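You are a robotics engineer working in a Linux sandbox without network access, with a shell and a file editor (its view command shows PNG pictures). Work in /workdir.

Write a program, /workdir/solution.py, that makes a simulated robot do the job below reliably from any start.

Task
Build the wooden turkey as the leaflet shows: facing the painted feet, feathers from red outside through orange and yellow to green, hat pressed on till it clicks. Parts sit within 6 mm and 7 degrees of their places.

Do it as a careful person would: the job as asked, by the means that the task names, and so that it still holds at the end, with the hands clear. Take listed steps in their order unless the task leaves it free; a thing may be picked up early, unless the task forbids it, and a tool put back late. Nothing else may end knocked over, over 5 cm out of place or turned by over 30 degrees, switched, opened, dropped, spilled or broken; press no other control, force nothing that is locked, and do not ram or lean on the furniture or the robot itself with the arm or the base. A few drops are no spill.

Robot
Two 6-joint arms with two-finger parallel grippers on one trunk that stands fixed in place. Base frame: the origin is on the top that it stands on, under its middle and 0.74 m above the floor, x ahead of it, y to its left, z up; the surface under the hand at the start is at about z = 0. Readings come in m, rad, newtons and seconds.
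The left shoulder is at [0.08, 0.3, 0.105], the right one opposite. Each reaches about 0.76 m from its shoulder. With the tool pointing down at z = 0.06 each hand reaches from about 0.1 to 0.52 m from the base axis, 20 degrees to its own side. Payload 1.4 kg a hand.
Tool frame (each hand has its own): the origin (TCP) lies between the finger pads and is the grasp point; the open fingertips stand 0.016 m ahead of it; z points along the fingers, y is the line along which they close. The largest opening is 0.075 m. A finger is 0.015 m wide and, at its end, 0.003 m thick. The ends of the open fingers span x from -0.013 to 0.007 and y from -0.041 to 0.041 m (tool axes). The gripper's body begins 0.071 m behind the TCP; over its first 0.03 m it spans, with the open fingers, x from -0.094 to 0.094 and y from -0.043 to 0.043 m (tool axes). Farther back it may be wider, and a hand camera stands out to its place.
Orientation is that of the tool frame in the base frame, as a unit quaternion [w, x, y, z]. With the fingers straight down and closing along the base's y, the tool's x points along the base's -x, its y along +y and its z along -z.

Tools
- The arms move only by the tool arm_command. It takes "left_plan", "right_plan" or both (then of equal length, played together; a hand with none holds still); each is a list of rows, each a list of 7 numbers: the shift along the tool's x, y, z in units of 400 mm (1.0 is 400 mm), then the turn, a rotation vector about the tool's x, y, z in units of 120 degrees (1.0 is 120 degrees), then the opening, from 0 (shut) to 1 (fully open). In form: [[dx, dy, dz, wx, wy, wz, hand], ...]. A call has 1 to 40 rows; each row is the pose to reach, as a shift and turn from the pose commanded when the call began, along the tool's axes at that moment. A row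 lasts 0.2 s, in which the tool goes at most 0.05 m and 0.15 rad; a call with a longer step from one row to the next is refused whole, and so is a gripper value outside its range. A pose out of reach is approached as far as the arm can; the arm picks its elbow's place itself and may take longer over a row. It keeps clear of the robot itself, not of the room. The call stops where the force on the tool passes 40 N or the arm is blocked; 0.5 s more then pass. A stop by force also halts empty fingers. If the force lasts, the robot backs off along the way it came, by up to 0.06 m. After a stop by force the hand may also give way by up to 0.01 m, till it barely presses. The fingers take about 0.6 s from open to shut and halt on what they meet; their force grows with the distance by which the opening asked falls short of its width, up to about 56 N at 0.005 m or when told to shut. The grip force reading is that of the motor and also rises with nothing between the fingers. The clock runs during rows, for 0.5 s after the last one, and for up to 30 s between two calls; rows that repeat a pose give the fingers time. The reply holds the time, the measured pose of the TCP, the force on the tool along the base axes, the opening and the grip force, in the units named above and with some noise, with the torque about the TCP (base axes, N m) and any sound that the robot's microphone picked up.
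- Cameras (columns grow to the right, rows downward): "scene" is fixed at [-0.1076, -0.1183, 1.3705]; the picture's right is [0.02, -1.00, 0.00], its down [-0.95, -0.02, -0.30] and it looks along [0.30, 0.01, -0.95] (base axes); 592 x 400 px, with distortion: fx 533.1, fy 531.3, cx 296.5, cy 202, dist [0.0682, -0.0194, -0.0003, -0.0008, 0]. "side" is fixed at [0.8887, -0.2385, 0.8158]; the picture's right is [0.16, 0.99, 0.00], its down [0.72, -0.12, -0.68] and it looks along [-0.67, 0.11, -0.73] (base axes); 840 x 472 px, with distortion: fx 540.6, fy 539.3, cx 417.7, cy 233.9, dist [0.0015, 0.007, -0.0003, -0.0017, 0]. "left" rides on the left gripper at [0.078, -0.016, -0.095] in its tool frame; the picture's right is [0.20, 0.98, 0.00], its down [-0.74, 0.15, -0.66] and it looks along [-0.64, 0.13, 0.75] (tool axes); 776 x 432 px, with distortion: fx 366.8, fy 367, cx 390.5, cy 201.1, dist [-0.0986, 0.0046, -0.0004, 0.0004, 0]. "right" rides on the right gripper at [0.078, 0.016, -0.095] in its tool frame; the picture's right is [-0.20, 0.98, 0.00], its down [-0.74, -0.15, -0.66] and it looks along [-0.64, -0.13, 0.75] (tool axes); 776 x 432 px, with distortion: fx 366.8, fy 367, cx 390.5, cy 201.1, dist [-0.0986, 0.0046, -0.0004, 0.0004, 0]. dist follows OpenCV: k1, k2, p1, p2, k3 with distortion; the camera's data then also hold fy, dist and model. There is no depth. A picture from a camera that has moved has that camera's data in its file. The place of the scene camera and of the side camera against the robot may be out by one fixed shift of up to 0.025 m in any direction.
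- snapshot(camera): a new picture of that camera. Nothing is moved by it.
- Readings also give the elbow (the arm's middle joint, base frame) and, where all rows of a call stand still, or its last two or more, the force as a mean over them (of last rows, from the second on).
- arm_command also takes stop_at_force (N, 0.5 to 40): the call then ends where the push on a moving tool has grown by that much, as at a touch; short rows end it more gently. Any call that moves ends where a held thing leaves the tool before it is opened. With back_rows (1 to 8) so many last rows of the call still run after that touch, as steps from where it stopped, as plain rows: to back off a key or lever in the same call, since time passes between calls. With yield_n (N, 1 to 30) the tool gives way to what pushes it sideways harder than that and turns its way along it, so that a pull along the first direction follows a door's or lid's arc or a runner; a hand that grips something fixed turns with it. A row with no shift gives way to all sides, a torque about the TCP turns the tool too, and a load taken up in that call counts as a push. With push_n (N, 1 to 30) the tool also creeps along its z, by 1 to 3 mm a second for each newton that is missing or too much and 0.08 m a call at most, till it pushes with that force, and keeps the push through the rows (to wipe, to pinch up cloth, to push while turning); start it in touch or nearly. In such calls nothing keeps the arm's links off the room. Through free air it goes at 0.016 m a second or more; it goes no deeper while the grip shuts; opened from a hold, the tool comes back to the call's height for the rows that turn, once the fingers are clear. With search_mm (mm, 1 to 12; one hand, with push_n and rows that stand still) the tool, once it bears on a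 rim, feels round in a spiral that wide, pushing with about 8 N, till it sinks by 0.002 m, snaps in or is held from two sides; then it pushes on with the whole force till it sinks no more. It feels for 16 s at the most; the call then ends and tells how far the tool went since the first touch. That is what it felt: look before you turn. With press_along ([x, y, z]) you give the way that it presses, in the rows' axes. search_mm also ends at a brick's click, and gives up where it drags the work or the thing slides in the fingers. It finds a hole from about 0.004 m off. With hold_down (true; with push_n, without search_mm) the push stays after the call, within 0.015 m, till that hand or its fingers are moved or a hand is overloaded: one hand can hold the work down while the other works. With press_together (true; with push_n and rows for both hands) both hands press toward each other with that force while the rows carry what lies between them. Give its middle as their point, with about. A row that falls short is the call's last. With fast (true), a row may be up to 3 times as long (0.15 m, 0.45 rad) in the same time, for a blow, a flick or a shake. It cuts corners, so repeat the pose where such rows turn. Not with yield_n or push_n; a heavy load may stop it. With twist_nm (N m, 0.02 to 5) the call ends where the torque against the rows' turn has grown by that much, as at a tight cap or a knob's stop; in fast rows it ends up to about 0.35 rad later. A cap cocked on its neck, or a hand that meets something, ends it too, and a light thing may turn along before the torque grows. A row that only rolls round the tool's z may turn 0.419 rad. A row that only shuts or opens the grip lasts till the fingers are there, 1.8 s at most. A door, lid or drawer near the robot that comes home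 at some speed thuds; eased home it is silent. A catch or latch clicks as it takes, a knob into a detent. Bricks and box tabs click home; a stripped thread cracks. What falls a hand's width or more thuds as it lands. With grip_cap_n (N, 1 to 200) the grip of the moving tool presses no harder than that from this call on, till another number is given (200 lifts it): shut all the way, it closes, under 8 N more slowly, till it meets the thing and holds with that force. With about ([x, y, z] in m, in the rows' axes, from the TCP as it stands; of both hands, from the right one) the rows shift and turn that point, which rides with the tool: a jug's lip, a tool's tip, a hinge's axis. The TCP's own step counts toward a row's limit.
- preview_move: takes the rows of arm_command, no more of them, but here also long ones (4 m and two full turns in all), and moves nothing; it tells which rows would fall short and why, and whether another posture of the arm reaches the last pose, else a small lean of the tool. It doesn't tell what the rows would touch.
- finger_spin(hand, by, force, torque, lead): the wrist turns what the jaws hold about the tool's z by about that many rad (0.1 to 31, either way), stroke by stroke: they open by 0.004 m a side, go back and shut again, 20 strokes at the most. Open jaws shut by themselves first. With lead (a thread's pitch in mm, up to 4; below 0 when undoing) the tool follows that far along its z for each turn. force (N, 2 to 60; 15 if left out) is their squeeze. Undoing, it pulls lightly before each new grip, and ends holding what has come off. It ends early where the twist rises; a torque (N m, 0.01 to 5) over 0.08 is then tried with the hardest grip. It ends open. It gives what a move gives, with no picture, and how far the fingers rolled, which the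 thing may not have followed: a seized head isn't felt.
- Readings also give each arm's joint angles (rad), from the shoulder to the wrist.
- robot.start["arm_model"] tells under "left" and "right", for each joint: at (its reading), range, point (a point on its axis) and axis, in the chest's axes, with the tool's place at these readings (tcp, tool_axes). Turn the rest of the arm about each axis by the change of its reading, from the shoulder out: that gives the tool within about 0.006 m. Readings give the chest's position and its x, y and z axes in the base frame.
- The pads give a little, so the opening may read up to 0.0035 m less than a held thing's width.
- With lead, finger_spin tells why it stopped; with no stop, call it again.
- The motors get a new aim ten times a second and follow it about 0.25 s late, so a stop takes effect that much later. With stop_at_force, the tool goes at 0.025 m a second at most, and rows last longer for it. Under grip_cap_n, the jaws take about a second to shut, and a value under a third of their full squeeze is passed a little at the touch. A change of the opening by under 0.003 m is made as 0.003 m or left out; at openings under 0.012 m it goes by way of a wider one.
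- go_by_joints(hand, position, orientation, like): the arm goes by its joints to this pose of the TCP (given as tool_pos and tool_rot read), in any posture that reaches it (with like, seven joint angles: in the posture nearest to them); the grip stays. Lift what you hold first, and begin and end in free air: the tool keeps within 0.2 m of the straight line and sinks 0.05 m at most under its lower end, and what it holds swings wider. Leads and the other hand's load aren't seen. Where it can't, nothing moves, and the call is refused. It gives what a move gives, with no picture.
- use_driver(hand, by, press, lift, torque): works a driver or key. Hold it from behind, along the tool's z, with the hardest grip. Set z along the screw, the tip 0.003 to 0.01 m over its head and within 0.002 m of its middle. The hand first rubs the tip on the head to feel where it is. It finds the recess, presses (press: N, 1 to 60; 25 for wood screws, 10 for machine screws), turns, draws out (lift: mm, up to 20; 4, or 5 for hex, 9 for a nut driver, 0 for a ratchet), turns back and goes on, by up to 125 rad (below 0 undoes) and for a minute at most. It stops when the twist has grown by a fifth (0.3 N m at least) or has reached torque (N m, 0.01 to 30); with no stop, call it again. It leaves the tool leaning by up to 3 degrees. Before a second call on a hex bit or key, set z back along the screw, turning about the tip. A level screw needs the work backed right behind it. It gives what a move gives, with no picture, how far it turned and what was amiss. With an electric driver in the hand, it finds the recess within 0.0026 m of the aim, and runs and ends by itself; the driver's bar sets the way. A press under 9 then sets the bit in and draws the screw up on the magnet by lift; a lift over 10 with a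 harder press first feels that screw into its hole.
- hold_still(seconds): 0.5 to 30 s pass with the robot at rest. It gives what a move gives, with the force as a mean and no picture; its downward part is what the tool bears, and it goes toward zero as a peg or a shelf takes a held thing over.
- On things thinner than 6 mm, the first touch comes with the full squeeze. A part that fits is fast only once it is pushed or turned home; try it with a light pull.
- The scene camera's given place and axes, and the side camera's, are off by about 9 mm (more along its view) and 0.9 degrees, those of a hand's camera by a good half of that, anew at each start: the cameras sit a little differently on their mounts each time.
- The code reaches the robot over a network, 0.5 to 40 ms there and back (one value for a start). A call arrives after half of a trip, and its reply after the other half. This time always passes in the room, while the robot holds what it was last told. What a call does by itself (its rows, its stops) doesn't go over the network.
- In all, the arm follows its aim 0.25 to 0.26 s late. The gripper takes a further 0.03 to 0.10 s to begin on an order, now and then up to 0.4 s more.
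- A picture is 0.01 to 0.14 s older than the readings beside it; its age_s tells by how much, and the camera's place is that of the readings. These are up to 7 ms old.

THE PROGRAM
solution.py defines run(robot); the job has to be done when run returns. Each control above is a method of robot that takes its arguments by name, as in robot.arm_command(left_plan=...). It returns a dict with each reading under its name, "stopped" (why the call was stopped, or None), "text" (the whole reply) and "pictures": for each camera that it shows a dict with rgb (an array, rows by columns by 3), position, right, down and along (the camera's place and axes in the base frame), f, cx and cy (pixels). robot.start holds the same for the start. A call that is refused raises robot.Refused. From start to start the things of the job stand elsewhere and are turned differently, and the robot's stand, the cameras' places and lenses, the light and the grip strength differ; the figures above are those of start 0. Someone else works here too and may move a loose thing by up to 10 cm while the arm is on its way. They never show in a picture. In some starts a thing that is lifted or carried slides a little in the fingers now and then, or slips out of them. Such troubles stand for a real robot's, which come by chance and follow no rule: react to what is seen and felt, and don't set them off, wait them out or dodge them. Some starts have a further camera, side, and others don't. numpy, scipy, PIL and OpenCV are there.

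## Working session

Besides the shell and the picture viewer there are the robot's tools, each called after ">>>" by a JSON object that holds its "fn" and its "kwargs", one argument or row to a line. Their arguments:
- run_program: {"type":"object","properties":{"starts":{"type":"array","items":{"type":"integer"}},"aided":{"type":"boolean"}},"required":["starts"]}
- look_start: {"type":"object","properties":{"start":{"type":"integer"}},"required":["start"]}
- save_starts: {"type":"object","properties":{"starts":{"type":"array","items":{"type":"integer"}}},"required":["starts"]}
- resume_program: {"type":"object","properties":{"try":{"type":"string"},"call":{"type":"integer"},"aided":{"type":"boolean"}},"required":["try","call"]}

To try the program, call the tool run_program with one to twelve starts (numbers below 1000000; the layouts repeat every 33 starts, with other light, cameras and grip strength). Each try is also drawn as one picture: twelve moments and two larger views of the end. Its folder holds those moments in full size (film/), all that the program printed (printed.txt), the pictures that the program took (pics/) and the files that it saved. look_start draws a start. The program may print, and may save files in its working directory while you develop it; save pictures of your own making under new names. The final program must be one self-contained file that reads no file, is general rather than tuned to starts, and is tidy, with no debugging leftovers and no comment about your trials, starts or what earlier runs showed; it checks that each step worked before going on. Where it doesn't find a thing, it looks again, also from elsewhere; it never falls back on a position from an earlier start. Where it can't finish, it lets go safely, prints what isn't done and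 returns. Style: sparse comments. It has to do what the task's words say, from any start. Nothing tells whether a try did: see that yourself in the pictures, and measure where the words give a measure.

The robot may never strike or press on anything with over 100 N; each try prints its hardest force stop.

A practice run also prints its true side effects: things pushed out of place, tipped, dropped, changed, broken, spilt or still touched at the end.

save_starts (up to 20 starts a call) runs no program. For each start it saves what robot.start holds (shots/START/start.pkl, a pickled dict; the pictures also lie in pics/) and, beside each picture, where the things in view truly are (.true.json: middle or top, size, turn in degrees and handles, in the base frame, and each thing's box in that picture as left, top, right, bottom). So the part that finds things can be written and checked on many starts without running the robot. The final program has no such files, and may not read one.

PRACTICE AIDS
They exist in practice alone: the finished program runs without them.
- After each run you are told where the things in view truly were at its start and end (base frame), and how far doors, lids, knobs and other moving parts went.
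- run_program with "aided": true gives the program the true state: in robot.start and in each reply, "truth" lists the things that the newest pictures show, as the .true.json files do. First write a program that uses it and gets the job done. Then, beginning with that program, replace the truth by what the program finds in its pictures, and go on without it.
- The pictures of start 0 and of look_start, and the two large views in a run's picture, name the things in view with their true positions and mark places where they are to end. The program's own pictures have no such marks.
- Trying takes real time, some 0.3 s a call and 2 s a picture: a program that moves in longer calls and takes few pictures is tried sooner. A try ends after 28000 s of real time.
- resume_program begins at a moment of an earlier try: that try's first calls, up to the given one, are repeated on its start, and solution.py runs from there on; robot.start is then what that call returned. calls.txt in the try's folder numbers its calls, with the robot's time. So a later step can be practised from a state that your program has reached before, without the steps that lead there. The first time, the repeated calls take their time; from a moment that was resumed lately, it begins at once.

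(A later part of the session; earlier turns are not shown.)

```bash
cd /workdir; cat src/i_pilot.py
```

```text
from h_plan import *

# ---------------------------------------------------------------- moving and looking

FRICTION = np.array([7, 16, 17, 14, 14, 10]) / 1000


class Mishap(Exception):
    """A step did not work and has to be planned anew."""


class NoWay(Mishap):
    """No free path was found; nothing has been touched."""


class Barred(Mishap):
    """The robot would not go through a pose."""

    def __init__(self, hand, T):
        super().__init__(f"the {hand} arm cannot follow the way planned")
        self.angles = inverse(hand, T)[0]


class Pilot:
    """Moves the arms and keeps the world up to date."""

    def __init__(self, robot):
        self.robot, self.world = robot, World(robot.start)
        self.arms, self.reply = self.world.arms, robot.start
        self.aim, self.seen, self.clicked = dict.fromkeys(HANDS), {}, False
        self.grip = {hand: min(1.0, arm.width / OPENING) for hand, arm in self.arms.items()}
        self.lead = {hand: np.array([-FRICTION, FRICTION]) for hand in HANDS}

    def look(self, camera, only=None):
        view = self.world.view_of(camera, self.robot.snapshot(camera=camera)["pictures"][camera])
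        self.seen = self.world.observe(view, only)
        return view

    def sees(self, thing, cameras):
        """True where one of the cameras sees the thing, False where it is missed, None where they cannot tell."""
        results = []
        for camera in cameras:
            self.look(camera)
            results.append(self.seen[thing])
        return any(results) or (False if False in results else None)

    def took(self, reply):
        self.reply = reply
        self.clicked |= bool(re.search(r"heard:.*(snap|click)", reply["text"]))
        self.world.take_readings(reply)

    def know_aim(self, hand):
        """Rows count from the commanded pose, which stops and presses change: set it anew."""
        if self.aim[hand] is None:
            self.aim[hand] = T = forward(hand, self.arms[hand].q)
            self.took(self.robot.go_by_joints(hand=hand, position=T[:3, 3].tolist(),
                                              orientation=np.roll(Rotation.from_matrix(T[:3, :3]).as_quat(), 1).tolist()))

    def send(self, hand, poses):
        """Command these poses, one a row. Raises Mishap where the robot cannot follow them or is stopped."""
        while len(poses):
            count = next((i for i, T in enumerate(poses[:40]) if gap(self.aim[hand], T)[1] > 2.8), 40)
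            steps = np.array([unstep(inv(self.aim[hand]) @ T) for T in poses[:count]]) / ([0.4] * 3 + [rad(120)] * 3)
            rows = {hand + "_plan": [row + [self.grip[hand]] for row in steps.tolist()]}
            short = re.search(r"fall short: row (\d+)", self.robot.preview_move(**rows)["text"])
            if short:
                raise Barred(hand, poses[min(int(short[1]), count) - 1])
            self.took(self.robot.arm_command(**rows))
            self.aim[hand], poses = poses[:count][-1], poses[count:]
            if self.reply["stopped"]:
                self.aim[hand] = None
                raise Mishap(f"the {hand} arm was stopped: {self.reply['stopped']}")
            for arm in self.arms.values():
                if arm.emptied():
                    raise Mishap(f"the {arm.held.name} has slipped out of the fingers")

    def commands(self, hand, Q):
        """Joint commands for a run of true angles, ahead of them by each joint's friction and the load's pull."""
        arm = self.arms[hand]
        load = arm.held.kind.mass if arm.held else 0
        way, anchor, run, out = np.zeros(6), arm.angles(), np.zeros(6), []
        for q, following, frames in zip(Q, np.vstack([Q[1:], Q[-1:]]), link_frames(hand, Q)):
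            change = np.where(np.abs(following - anchor) > 0.0015, following - anchor, 0)
            run = np.where(change * way < 0, change, run + change)
            way, anchor = np.sign(run), anchor + change
            lead = np.where(way == 0, self.lead[hand].mean(0), self.lead[hand][(way > 0).astype(int), range(6)])
            torque = gravity_torques(frames, load)
            reading = q - arm.bend(torque) - arm.slack_after(way, torque)
            out.append(reading + lead - (torque - gravity_torques(frames)) / STIFFNESS)
        return np.clip(out, Q_LOW + 0.003, Q_HIGH - 0.003), reading, run

    def paced(self, hand, commands, pace):
        """Poses along a run of joint commands, at most pace apart."""
        poses = forward(hand, np.concatenate([np.linspace(a, b, 6)[1:] for a, b in zip(
            [inverse(hand, self.aim[hand])[0], *commands], commands)]))
        out, last = [], self.aim[hand]
        for T, following in zip(poses, poses[1:]):
            distance, angle = gap(last, following)
            if distance > pace or angle > min(0.14, 4.5 * pace):
                out.append(last := T)
        return out + [poses[-1]]

    def follow(self, hand, legs, pace, touching=False):
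        """Go along runs of true joint angles, pausing between them. In free air, learn the friction from how far they trail."""
        self.know_aim(hand)
        arm, begin = self.arms[hand], self.aim[hand]
        commands, expected, run = self.commands(hand, np.concatenate(legs))
        poses = []
        for leg in np.split(commands, np.cumsum([len(leg) for leg in legs])[:-1]):
            poses += self.paced(hand, leg, pace)
            poses.append(poses[-1])
            self.aim[hand] = poses[-1]
        self.aim[hand] = begin
        self.send(hand, poses)
        clean = (run != 0) & (commands[-1] > Q_LOW + 0.004) & (commands[-1] < Q_HIGH - 0.004)
        if touching:
            return
        if gap(arm.pose(), arm.frames(legs[-1][-1])[6])[0] > 0.016:
            self.retrace(hand, [begin] + poses)
            raise Mishap(f"the {hand} arm is held up")
        for j in np.flatnonzero(clean) if pace < 0.008 else ():
            self.lead[hand][int(run[j] > 0), j] += 0.3 * np.clip(expected[j] - arm.q[j], -0.012, 0.012)

    def retrace(self, hand, poses):
        """Go back along these commanded poses till the hand is well short of where it met something."""
        reached = forward(hand, self.arms[hand].q)
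        distances = np.array([gap(T, reached)[0] for T in poses])
        before = np.flatnonzero(distances[:distances.argmin()] > 0.05)
        self.send(hand, poses[before[-1] if len(before) else 0:][::-1])
        for thing in self.world.known():
            thing.misses += np.linalg.norm(thing.middle() - reached[:3, 3]) < 0.25 and not isinstance(thing.parent, Arm)

    def travel(self, hand, goal):
        """Go to true joint angles through free space."""
        barred = []
        for margin, growth in ((0.022, 0.12), (0.022, 0.06), (0.016, 0.06), (0.016, 0.03), (0.012, 0.015), (0.009, 0.005)):
            corners = Space(self.world, hand).path(goal, margin, growth, barred)
            try:
                if corners:
                    return self.follow(hand, [between(a, b, 0.008) for a, b in zip(corners, corners[1:])], 1.7 * margin)
            except Barred as refusal:
                barred.append(refusal.angles + self.arms[hand].errors[:6])
        raise NoWay(f"no free way for the {hand} arm")

    def angles_for(self, hand, T):
        q, room = self.arms[hand].solve(T)
        if np.min(room) < -0.04:
            raise Mishap(f"a pose is out of the {hand} arm's reach")
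        return q

    def slide(self, hand, *goals, pace=0.01, touching=False):
        """Go through true poses in straight lines."""
        poses = [self.arms[hand].pose()]
        for goal in goals:
            start = poses[-1]
            distance, angle = gap(start, goal)
            poses += [blend(start, goal, s) for s in np.linspace(0, 1, int(max(distance, 0.2 * angle) / 0.002) + 2)[1:]]
        self.follow(hand, [self.angles_for(hand, np.array(poses))], pace, touching)

    def press(self, hand, line, force):
        """Push down the z axis of line, with each joint commanded ahead by just its share, so that nothing is levered aside."""
        arm = self.arms[hand]
        torques = joint_loads(arm.frames(), line[:3, 3], -force * line[:3, 2])
        goal = np.clip(arm.q + torques / STIFFNESS + self.lead[hand].mean(0), Q_LOW + 0.003, Q_HIGH - 0.003)
        self.know_aim(hand)
        poses = self.paced(hand, np.linspace(inverse(hand, self.aim[hand])[0], goal, 6)[1:], 0.006)
        self.send(hand, poses + poses[-1:] * 2)

    def relax(self, hand):
        """Stop pressing on whatever the hand touches."""
        self.aim[hand] = None
        self.know_aim(hand)

    def set_fingers(self, hand, width):
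        self.know_aim(hand)
        grip = float(np.clip(width / OPENING, 0, 1))
        if abs(grip - self.grip[hand]) > 0.01:
            self.grip[hand] = grip
            self.send(hand, [self.aim[hand]] * 3)

    def park(self, hand, posture=PARKED):
        if sweep(self.arms[hand].angles() - posture) > 0.05:
            self.travel(hand, posture)

    def make_way(self, hand, *poses):
        """Put the other arm out of the way of this one, as it stands and as it will stand at these poses."""
        space = Space(self.world, hand)
        apart = space.from_rests(np.array([space.arm.angles()] + [space.arm.solve(T)[0] for T in poses]), 0.07).min(1)
        self.park(space.other.hand, space.rests[np.argmax(apart - 0.01 * sweep(space.rests - space.other.angles()))])

    def viewpoint(self, hand, target, near, far, merit=None):
        """True joint angles from which the hand's camera sees a point, best by merit(sight lines), or None."""
        world, arm, rng, count = self.world, self.arms[hand], self.world.rng, 4000
        sight = unit(rng.normal(size=(count, 3)))
        sight[:, 2] = -np.abs(sight[:, 2])
        distance = rng.uniform(near, far, count)
        ray = unit(np.column_stack([rng.uniform(-0.35, 0.35, count), rng.uniform(-0.3, -0.12, count), np.ones(count)]))
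        axes = []
        for z, y in ((sight, rng.normal(size=(count, 3))), (ray, Y)):
            x = unit(np.cross(y, z))
            axes.append(np.stack([x, np.cross(z, x), z], -1))
        C = np.tile(np.eye(4), (count, 1, 1))
        C[:, :3, :3], C[:, :3, 3] = axes[0] @ np.swapaxes(axes[1], 1, 2), target - sight * distance[:, None]
        Q, room = arm.solve(C @ inv(world.cameras[hand].local))
        cost = distance / near + 0.7 * sweep(Q - arm.angles()) - (merit(sight) if merit else -sight[:, 2])
        order = [k for k in np.argsort(cost) if room[k] > 0.1][:120]
        if not order:
            return None
        space = Space(world, hand)
        free = (space.at(Q[order]) > 0.022) & (space.from_other(Q[order], 0.07) > 0.06)
        solids = [(s, T) for s, T in world.scene(hand, C=np.eye(4)) if not any(s is own and np.allclose(T, U) for own, U in arm.shapes())]
        for k in np.array(order)[free]:
            to_camera = inv(C[k])
            P = apply(to_camera, target + np.vstack([np.eye(3), -np.eye(3)]) * 0.008)
            if (cast(P / P[:, 2:], [(s, to_camera @ T) for s, T in solids])[0] > P[:, 2] - 0.03).all():
                return Q[k]
        return None
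```

```bash
cd /workdir; cat src/k_job.py
```

```text
from j_seek import *

# ---------------------------------------------------------------- the job

ASIDES = ((0, 0), (0, 0), (0, 1.2), (0, -1.2), (1.2, 0), (-1.2, 0), (0, 0))
LEANS = ((0, 0), (0, 0), (1.5, 0), (-1.5, 0), (0, 2.5), (0, -2.5))
TRIES_PER_STEP = 10


def strayed(A, B, thing, mm, degrees):
    """Is the thing's pose B that far from A?"""
    middles = [apply(T, thing.shape.middle) for T in (A, B)]
    return np.linalg.norm(middles[0] - middles[1]) > mm / 1000 or gap(A, B)[1] > rad(degrees)


class Builder(Seeker):
    def __init__(self, robot):
        super().__init__(robot)
        self.steps = build_steps(self.world)
        self.way_out = dict.fromkeys(HANDS)
        self.hat_clicked, self.trying = False, []

    # ---- taking

    def back_out(self, hand, pace=0.01):
        """Leave a tight place by the way noted on going in."""
        if self.way_out[hand]:
            (opening, goal), self.way_out[hand] = self.way_out[hand], None
            if not self.arms[hand].held and opening:
                self.set_fingers(hand, opening)
            self.slide(hand, goal, pace=pace)

    def reach_for(self, thing, hold):
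        """Go to a part and put the open fingers around it, by the cameras of the hands there."""
        hand, arm, planned, name = hold.hand, self.arms[hold.hand], thing.pose(), thing.name
        eyes = [other_hand(hand), hand] if isinstance(thing.parent, Arm) else [hand]
        self.set_fingers(hand, hold.opening)
        self.travel(hand, self.angles_for(hand, shifted(hold.tool(planned), hold.back)))
        self.way_out[hand] = hold.opening, arm.pose()
        for share in (1, 0.35):
            if share < 1:
                self.slide(hand, shifted(hold.tool(thing.pose()), hold.back * share))
            seen = self.sees(thing, eyes)
            self.world.sort_feathers()
            if seen is False or thing.name != name or strayed(planned, thing.pose(), thing, 15, 12 if name != "hat" else 90):
                raise Mishap(f"the {name} is not as it was thought to be")
        for _ in range(3):
            self.slide(hand, hold.tool(thing.pose()), pace=0.006)
            if gap(arm.pose(), hold.tool(thing.pose()))[0] < 0.0025:
                break

    def close_on(self, thing, hold):
        """Shut the fingers on a part and hang it on that hand."""
        hand, arm = hold.hand, self.arms[hold.hand]
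        self.set_fingers(hand, 0)
        if abs(arm.width - hold.grasp.width + 0.0015) > 0.0035:
            thing.misses += 1
            raise Mishap(f"the fingers shut to {arm.width * 1000:.0f} mm on the {thing.name}")
        thing.rebase(arm, hold.turn)
        arm.held, arm.grasp = thing, hold.grasp
        A = adjoint(inv(thing.local))
        skewed = math.degrees(min(gap(hold.turn, t)[1] for t in thing.kind.turns))
        thing.loosen(A @ spread(np.array([0.4, 2.5, 0.4]) + skewed / 5, np.array([2.5, 0.8, 2.5]) + skewed / 3) @ A.T)
        self.centre_in_hand(arm)

    def centre_in_hand(self, arm):
        """A gripped part lies midway between the pads and square to them."""
        thing, G = arm.held, arm.grasp.pose
        off = unstep(thing.local @ G)
        square = step(off * [1, 0, 1, 0, 1, 0]) @ inv(G)
        lean = 0.3 if abs(G[1, 1]) > 0.9 and thing.name != "hat" else 3.0
        A = adjoint(thing.local)
        H = A.T @ np.diag([0, 1 / 0.0002 ** 2, 0, 1 / rad(lean) ** 2, 0, 1 / rad(lean) ** 2]) @ A
        self.world.belief.update(arm, thing, square, H)

    def pick(self, thing, hold):
        hand, site = hold.hand, site_of(thing)
        self.trying = [(hand, hold.tool(site.pose))]
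        self.make_way(hand, *(shifted(hold.tool(site.pose), away) for away in (0, hold.back, site.axis * site.rise)))
        self.reach_for(thing, hold)
        site, holder = site_of(thing), thing.parent
        self.close_on(thing, hold)
        self.way_out[hand] = None, shifted(self.arms[hand].pose(), site.axis * site.rise)
        if holder:
            self.draw_out(hand, site, holder)
        else:
            self.back_out(hand, 0.007)
        self.check_held(hand)

    def draw_out(self, hand, site, holder):
        """Pull a part from its socket. A part that leans binds there and lifts the holder, which weighs the hand down."""
        arm = self.arms[hand]
        thing, pivot = arm.held, pose(-Z * arm.held.kind.tenon / 2)
        seat = (thing.pose() @ pivot)[:3, 3]
        for lean in LEANS:
            now = thing.pose() @ pivot
            upright = frame(now[:3, 3] + site.axis * (site.axis @ (seat - now[:3, 3])), site.axis, now[:3, 1])
            start = upright @ pose(R=rot(np.radians([*lean, 0]))) @ inv(pivot) @ inv(thing.local)
            for goals in ([start, shifted(start, site.axis * site.rise)], [shifted(start, site.axis * (site.rise + 0.006))]):
                self.slide(hand, *goals, pace=0.006, touching=True)
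                if self.shortfall(hand, goals[-1], site.axis) < 0.005:
                    self.way_out[hand] = None
                    return
            for shaken in holder.chain():
                shaken.loosen(shaken.leeway())
        self.slide(hand, start, pace=0.006, touching=True)
        arm.held = None
        thing.rebase(holder)
        self.way_out[hand] = arm.grasp.width + 0.01, arm.pose() @ pose(-STANDOFF * Z)
        raise Mishap(f"the {thing.name} sticks in the {holder.name}")

    def shortfall(self, hand, goal, axis):
        return (goal[:3, 3] - self.arms[hand].pose()[:3, 3]) @ axis

    def check_held(self, hand):
        thing = self.arms[hand].held
        if self.sees(thing, [hand]) is False:
            raise Mishap(f"the {thing.name} does not sit in the fingers as it should")

    def hand_over(self, thing, meeting):
        giver, taker = self.arms[meeting.giver.hand], meeting.taker
        self.make_way(giver.hand, meeting.site @ inv(thing.local))
        self.travel(giver.hand, self.angles_for(giver.hand, meeting.site @ inv(thing.local)))
        taker.back = -STANDOFF * taker.tool(thing.pose())[:3, 2]
        self.reach_for(thing, taker)
        self.close_on(thing, taker)
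        giver.held, self.way_out[taker.hand] = None, None
        self.way_out[giver.hand] = giver.grasp.width + HANDOVER_GAPE, giver.pose() @ pose(-STANDOFF * Z)
        self.back_out(giver.hand)
        self.check_held(taker.hand)

    # ---- setting in

    def tip_offset(self, step, thing):
        """Where the tip of the part's tenon is, from the middle of the socket's mouth."""
        return apply(inv(step.pose()) @ thing.pose(), -Z * thing.kind.tenon) + Z * (thing.kind.tenon - thing.kind.depth)

    def tip_doubt(self, step, thing):
        A = (inv(step.pose()) @ thing.pose())[:3, :3] @ adjoint(pose(Z * thing.kind.tenon))[:3]
        return A @ self.world.belief.doubt(step.owner, thing) @ A.T

    def helper_view(self, step, hand, unsure):
        """Let the free hand's camera see the socket across the direction that is least sure."""
        T = step.pose()
        q = self.viewpoint(hand, apply(T, 0.012 * Z), 0.17, 0.3,
                           lambda sight: 1.5 * np.abs(sight @ T[:3, 1]) - 3 * np.abs(sight @ T[:3, :2] @ unsure))
        try:
            if q is not None:
                self.travel(hand, q)
        except NoWay:
            return False
        return q is not None

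    def seat(self, step, thing, hold):
        """Bring the tenon over the socket by sight and push it home; lift and aim anew where it meets the rim."""
        hand, arm, depth = hold.hand, self.arms[hold.hand], thing.kind.depth
        eyes, misses, socket, in_hand = [hand], 0, step.pose(), thing.local

        def tool(height, aside=(0, 0)):
            return step.pose() @ pose([*aside, height + depth]) @ hold.turn @ inv(thing.local)

        def watch():
            for eye in eyes:
                self.look(eye)
            self.way_out[hand] = None, tool(HOVER)
            if thing.misses or step.owner.misses or strayed(socket, step.pose(), thing, 15, 12) or strayed(in_hand, thing.local, thing, 8, 8):
                raise Mishap(f"the {thing.name} or its place has shifted")
            return self.tip_offset(step, thing)

        def sinks(aside):
            for height in (-0.004, -0.008):
                self.slide(hand, tool(height, aside), pace=0.0025, touching=True)
                if self.tip_offset(step, thing)[2] > height + 0.003:
                    return False
            return True

        self.trying = [(hand, tool(-depth))]
        self.make_way(hand, tool(HOVER), tool(-depth), shifted(tool(-depth), hold.back))
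        self.travel(hand, self.angles_for(hand, tool(HOVER)))
        watch()
        self.clicked = False
        for attempt in range(24):
            doubts, ways = np.linalg.eigh(self.tip_doubt(step, thing)[:2, :2])
            if len(eyes) == 1 and (misses == 2 or attempt == 0 and doubts.sum() > 0.001 ** 2):
                eyes += [other_hand(hand)] * self.helper_view(step, other_hand(hand), ways[:, 1])
            aside = np.array(ASIDES[misses % len(ASIDES)]) / 1000
            self.slide(hand, tool(0.011, aside), tool(0.0025, aside), pace=0.003)
            allowed = 0.001 + 0.00005 * attempt
            if np.abs(self.tip_offset(step, thing)[:2] - aside).max() > 1.6 * allowed or np.abs(watch()[:2] - aside).max() > allowed:
                continue
            if sinks(aside):
                break
            misses += 1
            self.slide(hand, shifted(arm.pose(), 0.011 * step.pose()[:3, 2]), pace=0.006)
            for shaken in step.owner.chain():
                shaken.loosen(0.1 * shaken.leeway())
        else:
            raise Mishap(f"the {thing.name} does not go in")
        for extra in (0.001, 0.004, 0.008):
            self.slide(hand, tool(-depth - extra), pace=0.004, touching=True)
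            if thing.name == "hat":
                self.press_hat(hand, step)
            self.relax(hand)
            offset = watch()
            if offset[2] < 0.0025 - depth and (self.clicked or thing.name != "hat"):
                break
        if not self.clicked and (offset[2] > 0.005 - depth or np.abs(offset[:2]).max() > 0.004):
            raise Mishap(f"the {thing.name} does not go home")
        self.let_go(step, thing, hold)

    def press_hat(self, hand, step):
        for force in HAT_FORCES:
            if not self.clicked:
                self.press(hand, step.pose(), force)
        self.hat_clicked = self.clicked

    def let_go(self, step, thing, hold):
        hand, arm = hold.hand, self.arms[hold.hand]
        arm.held = None
        thing.stand_in(step.owner, step.socket)
        thing.loosen(spread(np.array([0, 0, 2]), 0))
        self.way_out[hand] = hold.opening, shifted(arm.pose(), hold.back)
        self.set_fingers(hand, hold.opening)
        self.make_way(hand, self.way_out[hand][1])
        self.back_out(hand, 0.007)
        if not self.sees(thing, [hand]):
            self.confirm([thing])

    def set_down(self, arm):
        """Lay what the hand holds on a free spot of the table, as nearly at rest as the hand can."""
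        thing, rng, count = arm.held, self.world.rng, 1500
        choice, tilt = rng.integers(0, len(thing.kind.rests), count), rng.uniform(0, 1.5, count) * rng.integers(0, 2, count)
        poses = np.array([shifted(lying(thing.shape, rot(Z * rng.uniform(0, 7)) @ rot(X * a) @ rot(Z * rng.uniform(0, 7)) @ thing.kind.rests[k][:3, :3]),
                                  [*FOOT[arm.hand][:2] + rng.uniform([0.15, -0.25], [0.42, 0.25]), 0.002]) for k, a in zip(choice, tilt)])
        reached = np.flatnonzero(arm.solve(poses @ inv(thing.local))[1] > 0.25)
        space, actual = Space(self.world, arm.hand, alone=True), Grasp(inv(thing.local), arm.grasp.width, 0)
        for k in reached[np.argsort((tilt + 0.3 * choice)[reached])]:
            if clearance([(thing.shape, poses[k:k + 1], 0)], space.obstacles()[1:], 0.04)[0] < 0.04:
                continue
            for hold in holds(self.world, Site(thing, poses[k]), arm.hand, [actual]):
                if np.allclose(hold.turn, np.eye(4)):
                    self.make_way(arm.hand, hold.tool(poses[k]))
                    self.travel(arm.hand, self.angles_for(arm.hand, shifted(hold.tool(poses[k]), 0.03 * Z)))
                    self.slide(arm.hand, shifted(hold.tool(poses[k]), -0.003 * Z), pace=0.005, touching=True)
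                    self.lose(arm)
                    self.way_out[arm.hand] = hold.opening, shifted(arm.pose(), hold.back)
                    self.back_out(arm.hand)
                    self.look_at(poses[k, :3, 3])
                    return
        raise Mishap(f"there is no place to put the {thing.name} down")

    # ---- the steps

    def lose(self, arm):
        thing, arm.held = arm.held, None
        thing.reset(None, thing.pose(), spread(0, 0))
        thing.found = False

    def holder(self):
        return next((arm for arm in self.arms.values() if arm.held), None)

    def spares(self, step):
        self.world.sort_feathers()
        placed = [s.part() for s in self.steps]
        return [t for t in self.world.named(step.name) if t.known() and t not in placed]

    def fetch(self, step):
        """Find a part for the step and pick it up."""
        if not step.owner.known():
            self.hunt(step.owner.known, step.owner.middle())
        if not self.spares(step):
            lost = [t for t in self.world.named(step.name) if not t.known()]
            self.hunt(lambda: self.spares(step) or step.part(), (lost or [step.owner])[0].middle())
        for _ in range(3 * (step.name == "head")):
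            self.confirm([t for t in self.spares(step) if not t.face_votes], 1)
        if step.part():
            return
        if not step.owner.known() or not self.spares(step):
            step.failures += 3
            raise Mishap(f"the {step.name if step.owner.known() else step.owner.name} is not found")
        plan = step.route_from_rest(self.spares(step))
        if plan is None:
            self.confirm(self.spares(step) + [step.owner])
            raise Mishap(f"no way is found to set in the {step.name}")
        self.pick(plan.thing, plan.first)

    def carry_out(self, step):
        if self.holder() and self.holder().held.name != step.name:
            self.set_down(self.holder())
        if not self.holder():
            self.fetch(step)
        if self.holder() and not step.owner.known():
            self.hunt(step.owner.known, step.owner.middle())
        for _ in range(5):
            arm = self.holder()
            plan = arm and step.owner.known() and step.route_from_hand(arm)
            if not plan:
                break
            if plan.meetings:
                self.hand_over(arm.held, plan.meetings[0])
            else:
                self.seat(step, arm.held, plan.last)
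        if self.holder():
            self.set_down(self.holder())
        if not step.part():
            raise Mishap(f"the {step.name} is not in its place")

    def recover(self):
        """Get the hands out of tight places and see how things stand."""
        for arm in self.arms.values():
            if arm.emptied():
                self.lose(arm)
        for arm in sorted(self.arms.values(), key=lambda a: bool(a.held)):
            self.back_out(arm.hand)
        if self.holder() and self.sees(self.holder().held, [self.holder().hand]) is False:
            self.find_in_hand(self.holder())
        if any(t.misses or not t.found for t in self.world.things):
            self.overview()
            self.confirm([t for t in self.world.known() if t.misses and not isinstance(t.parent, Arm)])

    def find_in_hand(self, arm):
        """Look more widely for a part that has slid in the fingers, with both cameras; else put it down."""
        thing, helper = arm.held, other_hand(arm.hand)
        for size in (4, 10):
            thing.loosen(size * thing.leeway())
            if self.sees(thing, [arm.hand]) or self.look_at(thing.middle(), [helper], 0.2, lambda sight: 0 * sight[:, 0]) and self.seen[thing]:
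                return
        self.set_down(arm)

    def open_steps(self):
        return [s for s in self.steps if not s.part()]

    def build(self):
        """Work through the leaflet until a last look finds every part in its place."""
        step, upset = self.steps[0], False
        for _ in range(150):
            try:
                if upset:
                    self.recover()
                upset = False
                if not self.open_steps():
                    self.confirm([s.part() for s in self.steps], 5)
                if not self.open_steps() or step.failures > TRIES_PER_STEP:
                    return
                step = self.open_steps()[0]
                self.carry_out(step)
            except (Mishap, self.robot.Refused) as trouble:
                print(f"{step.name}: {trouble}")
                self.world.failed_poses += self.trying
                step.failures, upset, self.trying = step.failures + 1, True, []
                if step.failures > 2 * TRIES_PER_STEP:
                    return

    def finish(self):
        """Empty the hands, take them clear and tell what is not done."""
        for _ in range(3):
            try:
                for hand in HANDS:
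                    self.back_out(hand)
                if self.holder():
                    self.set_down(self.holder())
                for hand in HANDS:
                    self.park(hand)
                break
            except (Mishap, self.robot.Refused) as trouble:
                print(f"clearing the hands: {trouble}")
        undone = [s.name for s in self.open_steps()] + ["the hat's click"] * (not self.hat_clicked)
        print("Not done: " + ", ".join(undone) if undone else "The turkey is built.")


def run(robot):
    builder = Builder(robot)
    try:
        builder.survey()
    except (Mishap, robot.Refused) as trouble:
        print(f"looking round: {trouble}")
    builder.build()
    builder.finish()
```

```bash
cd /workdir; cat src/a_base.py src/j_seek.py
```

```text
import functools
import heapq
import itertools
import math
import re

import cv2
import numpy as np
from scipy.optimize import linear_sum_assignment
from scipy.spatial.transform import Rotation

X, Y, Z = np.eye(3)
HANDS = ("left", "right")
rad = math.radians


# ---------------------------------------------------------------- rigid motions

def unit(v):
    v = np.asarray(v, float)
    return v / (np.linalg.norm(v, axis=-1, keepdims=True) + 1e-12)


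def rot(w):
    return cv2.Rodrigues(np.asarray(w, float))[0]


def rotvec(R):
    return Rotation.from_matrix(R).as_rotvec()


def pose(p=(0, 0, 0), R=None):
    T = np.eye(4)
    T[:3, 3] = p
    if R is not None:
        T[:3, :3] = R
    return T


def turn(axis, angle):
    return pose(R=rot(np.asarray(axis) * angle))


def inv(T):
    out = np.zeros_like(T)
    Rt = np.swapaxes(T[..., :3, :3], -1, -2)
    out[..., :3, :3] = Rt
    out[..., :3, 3] = -(Rt @ T[..., :3, 3:])[..., 0]
    out[..., 3, 3] = 1
    return out


def apply(T, p):
    return np.asarray(p) @ T[:3, :3].T + T[:3, 3]


def step(v):
    """Pose from a shift and a rotation vector."""
    return pose(v[:3], rot(v[3:]))


def unstep(T):
    return np.concatenate([T[:3, 3], rotvec(T[:3, :3])])


def gap(A, B):
    """Distance and angle between two poses."""
    c = (np.trace(A[:3, :3].T @ B[:3, :3]) - 1) / 2
    return float(np.linalg.norm(A[:3, 3] - B[:3, 3])), math.acos(min(1.0, max(-1.0, c)))


def blend(A, B, s):
    d = rotvec(A[:3, :3].T @ B[:3, :3])
    return pose(A[:3, 3] + s * (B[:3, 3] - A[:3, 3]), A[:3, :3] @ rot(d * s))


def shifted(T, d):
    out = T.copy()
    out[..., :3, 3] += d
    return out


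def frame(p, z, y):
    """Pose at p with the given z axis and its y axis as near to y as can be."""
    z = unit(z)
    x = unit(np.cross(y, z))
    return pose(p, np.column_stack([x, np.cross(z, x), z]))


def skew(v):
    S = np.zeros(v.shape[:-1] + (3, 3))
    S[..., 0, 1], S[..., 0, 2], S[..., 1, 2] = -v[..., 2], v[..., 1], -v[..., 0]
    return S - np.swapaxes(S, -1, -2)


def adjoint(T):
    """Turns a step in the axes of T into a step in the axes that T is given in."""
    A = np.zeros((6, 6))
    A[:3, :3] = A[3:, 3:] = T[:3, :3]
    A[:3, 3:] = skew(T[:3, 3]) @ T[:3, :3]
    return A


def root(S):
    sizes, axes = np.linalg.eigh(S)
    return axes * np.sqrt(np.maximum(sizes, 1e-14))


def spread(mm, degrees):
    """Covariance of a step, from its deviations along and about the three axes."""
    return np.diag(np.concatenate([np.ones(3) * mm / 1000, np.radians(np.ones(3) * degrees)]) ** 2)


# ---------------------------------------------------------------- arm kinematics

FOOT = {"left": np.array([0.06, 0.3, 0.105]), "right": np.array([0.06, -0.3, 0.105])}
LINKS = np.array([[0, 0, 0], [0.02, 0, 0], [0, 0, 0.264], [-0.06, 0, 0.245], [0, 0, 0.074], [0, 0, 0]])
AXES = (2, 1, 1, 1, 0, 2)
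TCP = np.array([0.044, 0, 0.1663])
FOREARM = math.hypot(0.06, 0.245)
CRANK = math.atan2(0.06, 0.245)
Q_LOW = np.array([-2.55, -1.535, 0.035, -1.535, -1.535, -2.059])
Q_HIGH = np.array([2.55, 2.059, 3.054, 1.535, 1.535, 2.059])
Q_SIGN = {"left": np.array([-1, 1, 1, 1, -1, -1]), "right": np.ones(6)}
Q_ZERO = np.array([0, 0, 0, 0, math.pi / 2, 0])
CAMERA_AT = {"left": np.array([0.078, -0.016, -0.095]), "right": np.array([0.078, 0.016, -0.095])}
MASSES = ((1, (0, 0, 0.13), 1.3), (2, (-0.055, 0, 0.125), 0.9), (3, (-0.04, 0, 0.06), 0.45),
          (4, (0, 0, 0.03), 0.38), (5, (0.005, 0, 0.09), 0.6))
STIFFNESS = np.array([80, 80, 80, 10, 10, 10])
OPENING = 0.075


def other_hand(hand):
    return HANDS[hand == "left"]


def joints_of(hand, reading):
    return (np.delete(np.asarray(reading, float), 2) - Q_ZERO) * Q_SIGN[hand]


def link_frames(hand, q):
    """Frames of the six links and the tool, for joint angles of shape (..., 6)."""
    q = np.asarray(q, float)
    out = np.zeros(q.shape[:-1] + (7, 4, 4))
    T = np.broadcast_to(pose(FOOT[hand]), q.shape[:-1] + (4, 4))
    for i, a in enumerate(AXES):
        L = np.zeros(q.shape[:-1] + (4, 4))
        b, c = (a + 1) % 3, (a + 2) % 3
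        co, si = np.cos(q[..., i]), np.sin(q[..., i])
        L[..., a, a] = L[..., 3, 3] = 1
        L[..., b, b] = L[..., c, c] = co
        L[..., c, b], L[..., b, c] = si, -si
        L[..., :3, 3] = LINKS[i]
        T = T @ L
        out[..., i, :, :] = T
    out[..., 6, :, :] = T @ pose(TCP)
    return out


def forward(hand, q):
    return link_frames(hand, q)[..., 6, :, :]


def inverse(hand, T):
    """Joint angles for tool poses (..., 4, 4), and their room to the joints' ends (below 0: out of reach)."""
    R = T[..., :3, :3]
    w = T[..., :3, 3] - R @ TCP - FOOT[hand]
    q0 = np.arctan2(w[..., 1], w[..., 0])
    c, s = np.cos(q0), np.sin(q0)
    zr, zn = R[..., 0, 2] * c + R[..., 1, 2] * s, -R[..., 0, 2] * s + R[..., 1, 2] * c
    pitch = np.arctan2(zr, R[..., 2, 2])
    pitch = np.where(pitch < -1.0, pitch + 2 * math.pi, pitch)
    q4 = -np.arcsin(np.clip(zn, -1, 1))
    across = np.stack([np.cos(pitch) * c, np.cos(pitch) * s, -np.sin(pitch)], -1)
    q5 = np.arctan2(-(R[..., :, 1] * across).sum(-1), (R[..., :, 0] * across).sum(-1))
    r = np.hypot(w[..., 0], w[..., 1]) - LINKS[1, 0] - LINKS[4, 2] * np.sin(pitch)
    h = w[..., 2] - LINKS[4, 2] * np.cos(pitch)
    upper = LINKS[2, 2]
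    ce = (r * r + h * h - upper ** 2 - FOREARM ** 2) / (2 * upper * FOREARM)
    bend = np.arccos(np.clip(ce, -1, 1))
    q1 = np.arctan2(r, h) - np.arctan2(FOREARM * np.sin(bend), upper + FOREARM * np.cos(bend))
    q2 = bend + CRANK
    q = np.stack([q0, q1, q2, pitch - q1 - q2, q4, q5], -1)
    room = np.minimum(q - Q_LOW, Q_HIGH - q).min(-1)
    room = np.minimum(room, np.where(ce > 1, 1 - ce - 0.2, 0.5 * (bend - 0.4)))
    return q, np.minimum(room, 4 * (np.hypot(w[..., 0], w[..., 1]) - 0.04))


def joint_twists(frames):
    """The step of the tool, in base axes, per radian of each joint (6 x 6)."""
    axes = frames[range(6), :3, AXES]
    return np.hstack([np.cross(frames[:6, :3, 3], axes), axes]).T


def joint_loads(frames, point, force):
    """The torques about the joints of a force at a point."""
    axes = np.stack([frames[..., i, :3, a] for i, a in enumerate(AXES)], -2)
    return (axes * np.cross(point - frames[..., :6, :3, 3], force)).sum(-1)


def gravity_torques(frames, load=0.0):
    torques = np.zeros(6)
    for link, point, mass in MASSES + ((6, (0, 0, 0), load),):
        torques[:link + 1] += joint_loads(frames, apply(frames[link], point), -9.81 * mass * Z)[:link + 1]
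    return torques
from i_pilot import *

# ---------------------------------------------------------------- keeping track of things


class Seeker(Pilot):
    """Finds things, at the start and when they are no longer where they were."""

    def __init__(self, robot):
        super().__init__(robot)
        self.fixed_cameras = [name for name in self.world.cameras if name not in HANDS]

    def scan(self, view):
        """Search a view for what is missing or not where it was."""
        finder = Finder(self.world, view)
        finder.find_missing()
        for thing in self.world.known():
            if self.seen[thing] is False and not isinstance(thing.parent, Arm) and not self.world.track_closely(view, thing):
                if not finder.find(thing, 0.75):
                    thing.found = thing.misses < 2

    def overview(self):
        for hand in HANDS:
            self.park(hand)
        for camera in self.fixed_cameras:
            self.scan(self.look(camera))

    def look_at(self, point, hands=None, near=0.28, merit=None):
        """Search around a point with the first of these hands that can see it, else with the nearer one."""
        for hand in hands or sorted(HANDS, key=lambda h: bool(self.arms[h].held) + np.linalg.norm(point - FOOT[h])):
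            self.park(other_hand(hand))
            q = self.viewpoint(hand, point, near, 1.6 * near, merit)
            if q is not None:
                self.travel(hand, q)
                self.scan(self.look(hand))
                return True
        return False

    def survey(self):
        world = self.world
        for camera in self.fixed_cameras:
            view = world.view_of(camera, self.robot.start["pictures"][camera])
            self.seen = world.observe(view)
            self.scan(view)
        for hand, arm in self.arms.items():
            raised = arm.angles() - 0.55 * np.eye(6)[1]
            self.follow(hand, [between(arm.angles(), raised), between(raised, PARKED)], 0.035)
        self.overview()
        for hand in HANDS:
            for target in sorted((t for t in world.things[:3] if t.found), key=lambda t: np.linalg.norm(t.middle() - FOOT[hand]))[:2]:
                self.look_at(target.middle(), [hand])

    def confirm(self, things, views=4):
        """Look at things from changing sides until each has been seen or is given up as lost."""
        for attempt in range(views):
            things = [t for t in things if t.known()]
            if not things:
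                break
            side = unit(self.world.rng.normal(size=3) * [1, 1, 0] * min(attempt, 1) - Z)
            if self.look_at(np.mean([t.middle() for t in things], 0), near=0.22, merit=lambda sight: 2 * sight @ side):
                things = [t for t in things if not self.seen[t]]
        return things

    def hunt(self, enough, near):
        """Search the table, from a point outward, until enough() holds."""
        self.overview()
        spots = [np.array([x, y, 0.02]) for x in (0.12, 0.33, 0.52) for y in np.arange(-0.7, 0.71, 0.2)]
        edges = Space(self.world, "left").edges
        spots = [s for s in spots if edges[0] < s[1] < edges[1]]
        for spot in [near * [1, 1, 0] + 0.02 * Z] + sorted(spots, key=lambda s: np.linalg.norm(s - near)):
            if enough():
                break
            self.look_at(spot)
```

```bash
cd /workdir; cat src/e_world.py
```

```text
from d_vision import *

# ---------------------------------------------------------------- what is believed of the world

STATES = 220
FLEX = np.array([0, 2, 2, 8, 8, 8]) / 1000
DRIFT = np.array([2, 1.5, 1.5, 3, 3, 4]) / 1000
BACKLASH = 0.003


class Belief:
    """A Kalman filter over the errors of the arms, the cameras and the things."""

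    def __init__(self):
        self.P, self.parts, self.used = np.zeros((STATES, STATES)), [], 0

    def allot(self, owner, cov):
        slot = slice(self.used, self.used + len(cov))
        self.used, self.P[slot, slot] = slot.stop, cov
        self.parts.append(owner)
        return slot

    def relative(self, base, node):
        """The pose of node in base, and the step in its own axes per change of the state."""
        T = node.pose()
        return inv(base.pose()) @ T, adjoint(inv(T)) @ (node.slope() - base.slope())

    def doubt(self, base, node):
        J = self.relative(base, node)[1]
        return J @ self.P @ J.T

    def update(self, base, node, measured, H, pull=0):
        """Take in that node stands at the measured pose in base, with information H."""
        total = np.zeros(STATES)
        for _ in range(3):
            T, J = self.relative(base, node)
            PJ = self.P @ J.T
            gain = PJ @ np.linalg.inv(np.eye(6) + H @ J @ PJ)
            change = gain @ (H @ (unstep(inv(T) @ measured) + J @ total) + pull) - total
            for part in self.parts:
                part.correct(change[part.slot])
            total += change
            if np.abs(change).max() < 0.004:
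                break
        self.P -= gain @ H @ PJ.T
        self.P = (self.P + self.P.T) / 2


class Node:
    """A pose that is known up to a small step, relative to a parent."""

    def __init__(self, belief, parent, local, cov):
        self.belief, self.parent, self.local = belief, parent, local
        self.slot = belief.allot(self, cov)

    def pose(self):
        return self.local if self.parent is None else self.parent.pose() @ self.local

    def slope(self):
        J = np.zeros((6, STATES)) if self.parent is None else self.parent.slope()
        J[:, self.slot] = adjoint(self.pose())
        return J

    def correct(self, change):
        self.local = self.local @ step(change)

    def loosen(self, cov):
        self.belief.P[self.slot, self.slot] += cov

    def reset(self, parent, local, cov):
        self.parent, self.local = parent, local
        self.belief.P[self.slot] = self.belief.P[:, self.slot] = 0
        self.loosen(cov)

    def rebase(self, parent, relabel=np.eye(4)):
        """Hang the node on another parent where it is, perhaps with its axes turned by a symmetry."""
        T, J = self.belief.relative(parent, self)
        F = np.eye(STATES)
        F[self.slot] = adjoint(inv(relabel)) @ J
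        self.belief.P = F @ self.belief.P @ F.T
        self.parent, self.local = parent, T @ relabel


class Arm:
    """An arm's tool frame, from its readings and what is learnt of their errors."""

    def __init__(self, belief, hand):
        self.hand, self.belief = hand, belief
        self.foot = Node(belief, None, pose(FOOT[hand]), spread(12, 0.9))
        self.errors = np.concatenate([np.zeros(6), FLEX, np.zeros(6)])
        self.slot = belief.allot(self, np.diag(np.concatenate([[0.025] * 3, [0.045] * 3, 0.5 * FLEX, DRIFT]) ** 2))
        self.q, self.slack, self.torques = None, np.zeros(6), np.zeros(6)
        self.width, self.held, self.grasp, self.cached = OPENING, None, None, None

    def base(self):
        return self.foot.local @ pose(-FOOT[self.hand])

    def emptied(self):
        return self.held is not None and self.width < 0.002

    def read(self, tool, q):
        """Take in the readings of the tool's pose and of the joints, which are both rounded."""
        frames = link_frames(self.hand, q)
        weights = 0.0004 / np.array([0.0001] * 3 + [0.001] * 3)
        J = weights[:, None] * adjoint(inv(frames[6])) @ joint_twists(frames)
        q = q + np.linalg.solve(np.eye(6) + J.T @ J, J.T @ (weights * unstep(inv(frames[6]) @ tool)))
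        moved = q - (q if self.q is None else self.q)
        self.q, self.cached = q, None
        self.torques = gravity_torques(link_frames(self.hand, q), self.held.kind.mass if self.held else 0)
        self.slack = self.slack_after(moved, self.torques)
        keep = np.exp(-np.abs(moved) / 0.15 - np.abs(moved).max() / 0.5)
        drift, P = np.arange(self.slot.stop - 6, self.slot.stop), self.belief.P
        self.errors[12:] *= keep
        P[drift] *= keep[:, None]
        P[:, drift] *= keep
        P[drift, drift] += (1 - keep ** 2) * DRIFT ** 2

    def slack_after(self, moved, torques):
        return np.where(np.abs(torques) > 0.05, np.sign(torques) * BACKLASH, np.clip(self.slack - moved, -BACKLASH, BACKLASH))

    def bend(self, torques):
        return self.errors[:6] + self.errors[6:12] * torques + self.errors[12:]

    def angles(self):
        """The joints' true angles."""
        return self.q + self.bend(self.torques) + self.slack

    def frames(self, angles=None):
        if angles is not None:
            return self.base() @ link_frames(self.hand, angles)
        if self.cached is None:
            self.cached = self.frames(self.angles())
        return self.cached

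    def pose(self):
        return self.frames()[6]

    def slope(self):
        J, twists = self.foot.slope(), joint_twists(self.frames())
        J[:, self.slot] = np.hstack([twists, twists * self.torques, twists])
        return J

    def correct(self, change):
        self.errors += change
        self.cached = None

    def loosen(self):
        drift = np.arange(self.slot.stop - 6, self.slot.stop)
        self.belief.P[drift, drift] += (1.5 * DRIFT) ** 2

    def solve(self, T):
        """True joint angles for tool poses, and their room to the ends of both the joints and their readings."""
        q, room = inverse(self.hand, inv(self.base()) @ T)
        reading = q - self.errors[:6]
        return q, np.minimum(room, np.minimum(reading - Q_LOW, Q_HIGH - reading).min(-1))

    def shapes(self, angles=None):
        return arm_shapes(self.hand, self.frames(angles), self.width)


class Thing(Node):
    def __init__(self, belief, name):
        super().__init__(belief, None, np.eye(4), spread(0, 0))
        self.call(name)
        self.found, self.misses, self.socket = False, 0, None
        self.forget_looks()

    def call(self, name):
        self.name, self.kind, self.shape = name, KINDS[name], KINDS[name].shape

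    def stand_in(self, holder, socket):
        self.socket = socket
        self.reset(holder, socket, self.play())

    def forget_looks(self):
        self.face_votes, self.tints = 0, np.zeros(len(FEATHERS))

    def chain(self):
        """The thing and those that it stands in."""
        return [self] + (self.parent.chain() if isinstance(self.parent, Thing) else [])

    def known(self):
        return all(t.found for t in self.chain())

    def middle(self):
        return apply(self.pose(), self.shape.middle)

    def level_spread(self, T, mm, degrees, rise=0.3, tilt=None):
        """Covariance of a slide and a turn on a level top, for the thing at T."""
        tilt = (self.kind.wobble if self.kind.grasps else 0.1) if tilt is None else tilt
        A = adjoint(inv(T) @ pose(apply(T, self.shape.middle)))
        return A @ spread(np.array([mm, mm, rise]), np.array([tilt, tilt, degrees])) @ A.T

    def play(self):
        """Covariance of the part's pose in a socket."""
        lean = np.array([1.0, 0.5, 0.4] if self.kind.mass > 0.1 else [2.0, 2.5, 2.5])
        A = adjoint(pose(-Z * self.kind.tenon / 2))
        return A @ spread(0.3, lean) @ A.T

    def leeway(self):
        """How far the thing may have been nudged or have slid unnoticed."""
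        if self.parent is None:
            return self.level_spread(self.pose(), 8, 6)
        if isinstance(self.parent, Arm):
            A = adjoint(inv(self.local))
            return A @ spread(np.array([4, 0.3, 4]), np.array([0.7, 8, 0.7])) @ A.T
        return 2 * self.play() + spread(np.array([0, 0, 1.5]), 0)


class World:
    def __init__(self, start):
        self.rng = np.random.default_rng(0)
        self.belief = belief = Belief()
        self.ground = Node(belief, None, np.eye(4), spread(0, 0))
        self.arms = {hand: Arm(belief, hand) for hand in HANDS}
        self.things = [Thing(belief, name) for name in
                       ("stand", "rack", "quiver", "leaflet", "tail", "body", "wing", "wing", "head", "hat", "green") + FEATHERS[:3] * 2]
        self.cameras, self.balance, self.failed_poses = {}, {}, []
        self.take_readings(start)
        for name, picture in start["pictures"].items():
            self.balance[name] = np.array([0.05, 0.05, 4.8, 1]) * 0.1
            view = View(name, picture, self.balance[name])
            if name not in HANDS:
                self.cameras[name] = Node(belief, None, view.given, spread(np.array([12, 12, 16]), 0.9))
                continue
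            mount = inv(forward(name, self.arms[name].q)) @ view.given
            self.cameras[name] = Node(belief, self.arms[name], mount, spread(np.array([3.5, 3.5, 5]), 0.4))
            self.see_fingers(view, self.arms[name])

    def named(self, name):
        return [t for t in self.things if t.name == name]

    def ill_fame(self, hand, T):
        """A cost for a pose of the tool like those at which something went wrong."""
        gaps = [gap(T, U) for h, U in self.failed_poses if h == hand]
        return sum(0.8 * math.exp(-(distance / 0.04) ** 2 - (angle / 0.5) ** 2) for distance, angle in gaps)

    def take_readings(self, reply):
        for hand, arm in self.arms.items():
            R = Rotation.from_quat(np.roll(reply[hand + "_tool_rot"], -1)).as_matrix()
            arm.read(pose(reply[hand + "_tool_pos"], R), joints_of(hand, reply[hand + "_joint angles"]))
            arm.width = reply[hand + "_gripper_width"]

    def view_of(self, name, picture):
        return View(name, picture, self.balance[name])

    def known(self):
        return [t for t in self.things if t.known()]

    def scene(self, name, without=None, C=None):
        """All that is known to be there, as shapes with poses in a camera; without a thing, or an arm's fingers."""
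        C = inv(self.cameras[name].pose() if C is None else C)
        shapes = [(t.shape, t.pose()) for t in self.known() if t is not without] + [(POLE, np.eye(4))]
        for hand, arm in self.arms.items():
            shapes += [(s, T) for s, T in arm.shapes()[6 * (arm is without):] if hand != name or s is not CAMERA[hand]]
            shapes.append((FOOT_SHAPE, arm.foot.local))
        return [(s, C @ T) for s, T in shapes]

    def see_fingers(self, view, arm):
        """A hand's own fingers tell how its camera sits, the other hand's how the two arms stand to each other."""
        camera = self.cameras[view.name]
        T, J = self.belief.relative(camera, arm)
        fit = Fit(view, both_fingers(round(arm.width, 3)), T, J @ self.belief.P @ J.T, self.scene(view.name, arm), self.rng)
        if fit.good(0.5) and fit.surprise < 30:
            self.take_in(camera, arm, fit, spread(0.5, 0.2))
        return fit

    def take_in(self, camera, node, fit, floor):
        soften = np.linalg.inv(np.eye(6) + fit.information @ floor)
        self.belief.update(camera, node, fit.pose, soften @ fit.information, soften @ fit.pull)

    def fit(self, view, thing):
        T, J = self.belief.relative(self.cameras[view.name], thing)
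        return Fit(view, thing.shape, T, J @ self.belief.P @ J.T + spread(0.15, 0.1), self.scene(view.name, thing), self.rng)

    def accept(self, view, thing, fit):
        self.take_in(self.cameras[view.name], thing, fit, spread(0.12, 0.12))
        thing.misses = 0
        if thing.name == "head":
            self.check_face(view, thing)
        if thing.name in FEATHERS and view.name in HANDS:
            outline = fit.outline
            inner = (outline.pixels(fit.pose) - 2.5 * outline.normal)[outline.hits & ~outline.marks]
            thing.tints += [view.read(view.layer(PAINTS.index(paint)), inner).sum() if len(inner) else 0 for paint in FEATHERS]
        return True

    def check_face(self, view, head):
        """The head's outline is the same from both sides; its pale eyes tell which is the face."""
        T, scene = inv(self.cameras[view.name].pose()) @ head.pose(), self.scene(view.name)
        for side in SIDES:
            P = apply(T @ face(7.9 * side), np.column_stack([np.vstack([EYE_WHITES, CHEEKS]), np.zeros(len(EYE_WHITES) + len(CHEEKS))]) / 1000)
            facing, px = -side * T[:3, 1] @ unit(P[0]), view.pixel(P)
            shown = view.inside(px) & (cast(P / P[:, 2:], scene)[0] > P[:, 2] - 0.002)
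            eyes, cheeks = (w[s] for w, s in zip(*(np.split(a, [len(EYE_WHITES)]) for a in (view.read(view.warmth, px), shown))))
            if facing < 0.35 or P[0, 2] < 0.03 or facing * view.f[0] / P[0, 2] < 600 or len(eyes) < 8 or len(cheeks) < 3:
                continue
            share = eyes.mean() / max(np.median(cheeks), 0.01)
            if np.median(cheeks) > 0.3 and not 0.62 < share < 0.85:
                head.face_votes = min(head.face_votes + (1 if (share < 0.7) == (side < 0) else -1), 4)
        if head.face_votes < 0:
            parent, head.face_votes = head.parent, 1
            head.rebase(parent or self.ground, HALF_TURN)
            head.parent = parent

    def sort_feathers(self):
        """Name the feathers by the colours that they have shown from close by."""
        feathers = [t for t in self.things if t.name in FEATHERS]
        names = [t.name for t in feathers]
        merit = [[t.tints[FEATHERS.index(n)] / (t.tints.sum() + 20) + 0.1 * (n == t.name) if t.found else 0 for n in names] for t in feathers]
        for i, j in zip(*linear_sum_assignment(merit, maximize=True)):
            feathers[i].call(names[j])

    def track_closely(self, view, thing):
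        fit = self.fit(view, thing)
        return fit.good(0.78) and fit.surprise < 16 and self.accept(view, thing, fit)

    def track_widely(self, view, thing, seen):
        """Look for a thing where it should be and around there. True: seen, False: missed, None: cannot tell."""
        fit, saved = self.fit(view, thing), self.belief.P.copy()
        for loose in thing.chain():
            if seen.get(loose):
                break
            loose.loosen(loose.leeway())
        second = self.fit(view, thing)
        better = second.support > fit.support + 0.1 and second.support * second.size > 1.08 * fit.support * fit.size
        if second.good(0.65) and (better or fit.good() and fit.surprise > 25):
            return self.accept(view, thing, second)
        self.belief.P = saved
        if fit.good():
            return self.accept(view, thing, fit)
        if fit.size > 35 and max(fit.support, second.support - 0.15) < 0.45:
            thing.misses += 1
            return False
        return None

    def observe(self, view, only=None):
        """Track the things in view, those first that show most."""
        if view.name in HANDS and gap(*(arm.pose() for arm in self.arms.values()))[0] < 0.25:
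            self.see_fingers(view, self.arms[other_hand(view.name)])
        C = inv(self.cameras[view.name].pose())
        sizes = {t: Outline(view, t.shape, C @ t.pose(), self.scene(view.name, t)).weight.sum()
                 for t in self.known() if (t.name != "leaflet" if only is None else t in only)}
        things = sorted((t for t in sizes if sizes[t] >= 10), key=lambda t: -sizes[t])
        seen = {t: self.track_closely(view, t) for t in things}
        standing = [t for t in things if not isinstance(t.parent, Arm)]
        if view.name in HANDS and standing and not any(seen[t] for t in standing):
            self.arms[view.name].loosen()
        for thing in things:
            seen[thing] = seen[thing] or self.track_widely(view, thing, seen)
        return {t: seen.get(t) for t in self.things}
```

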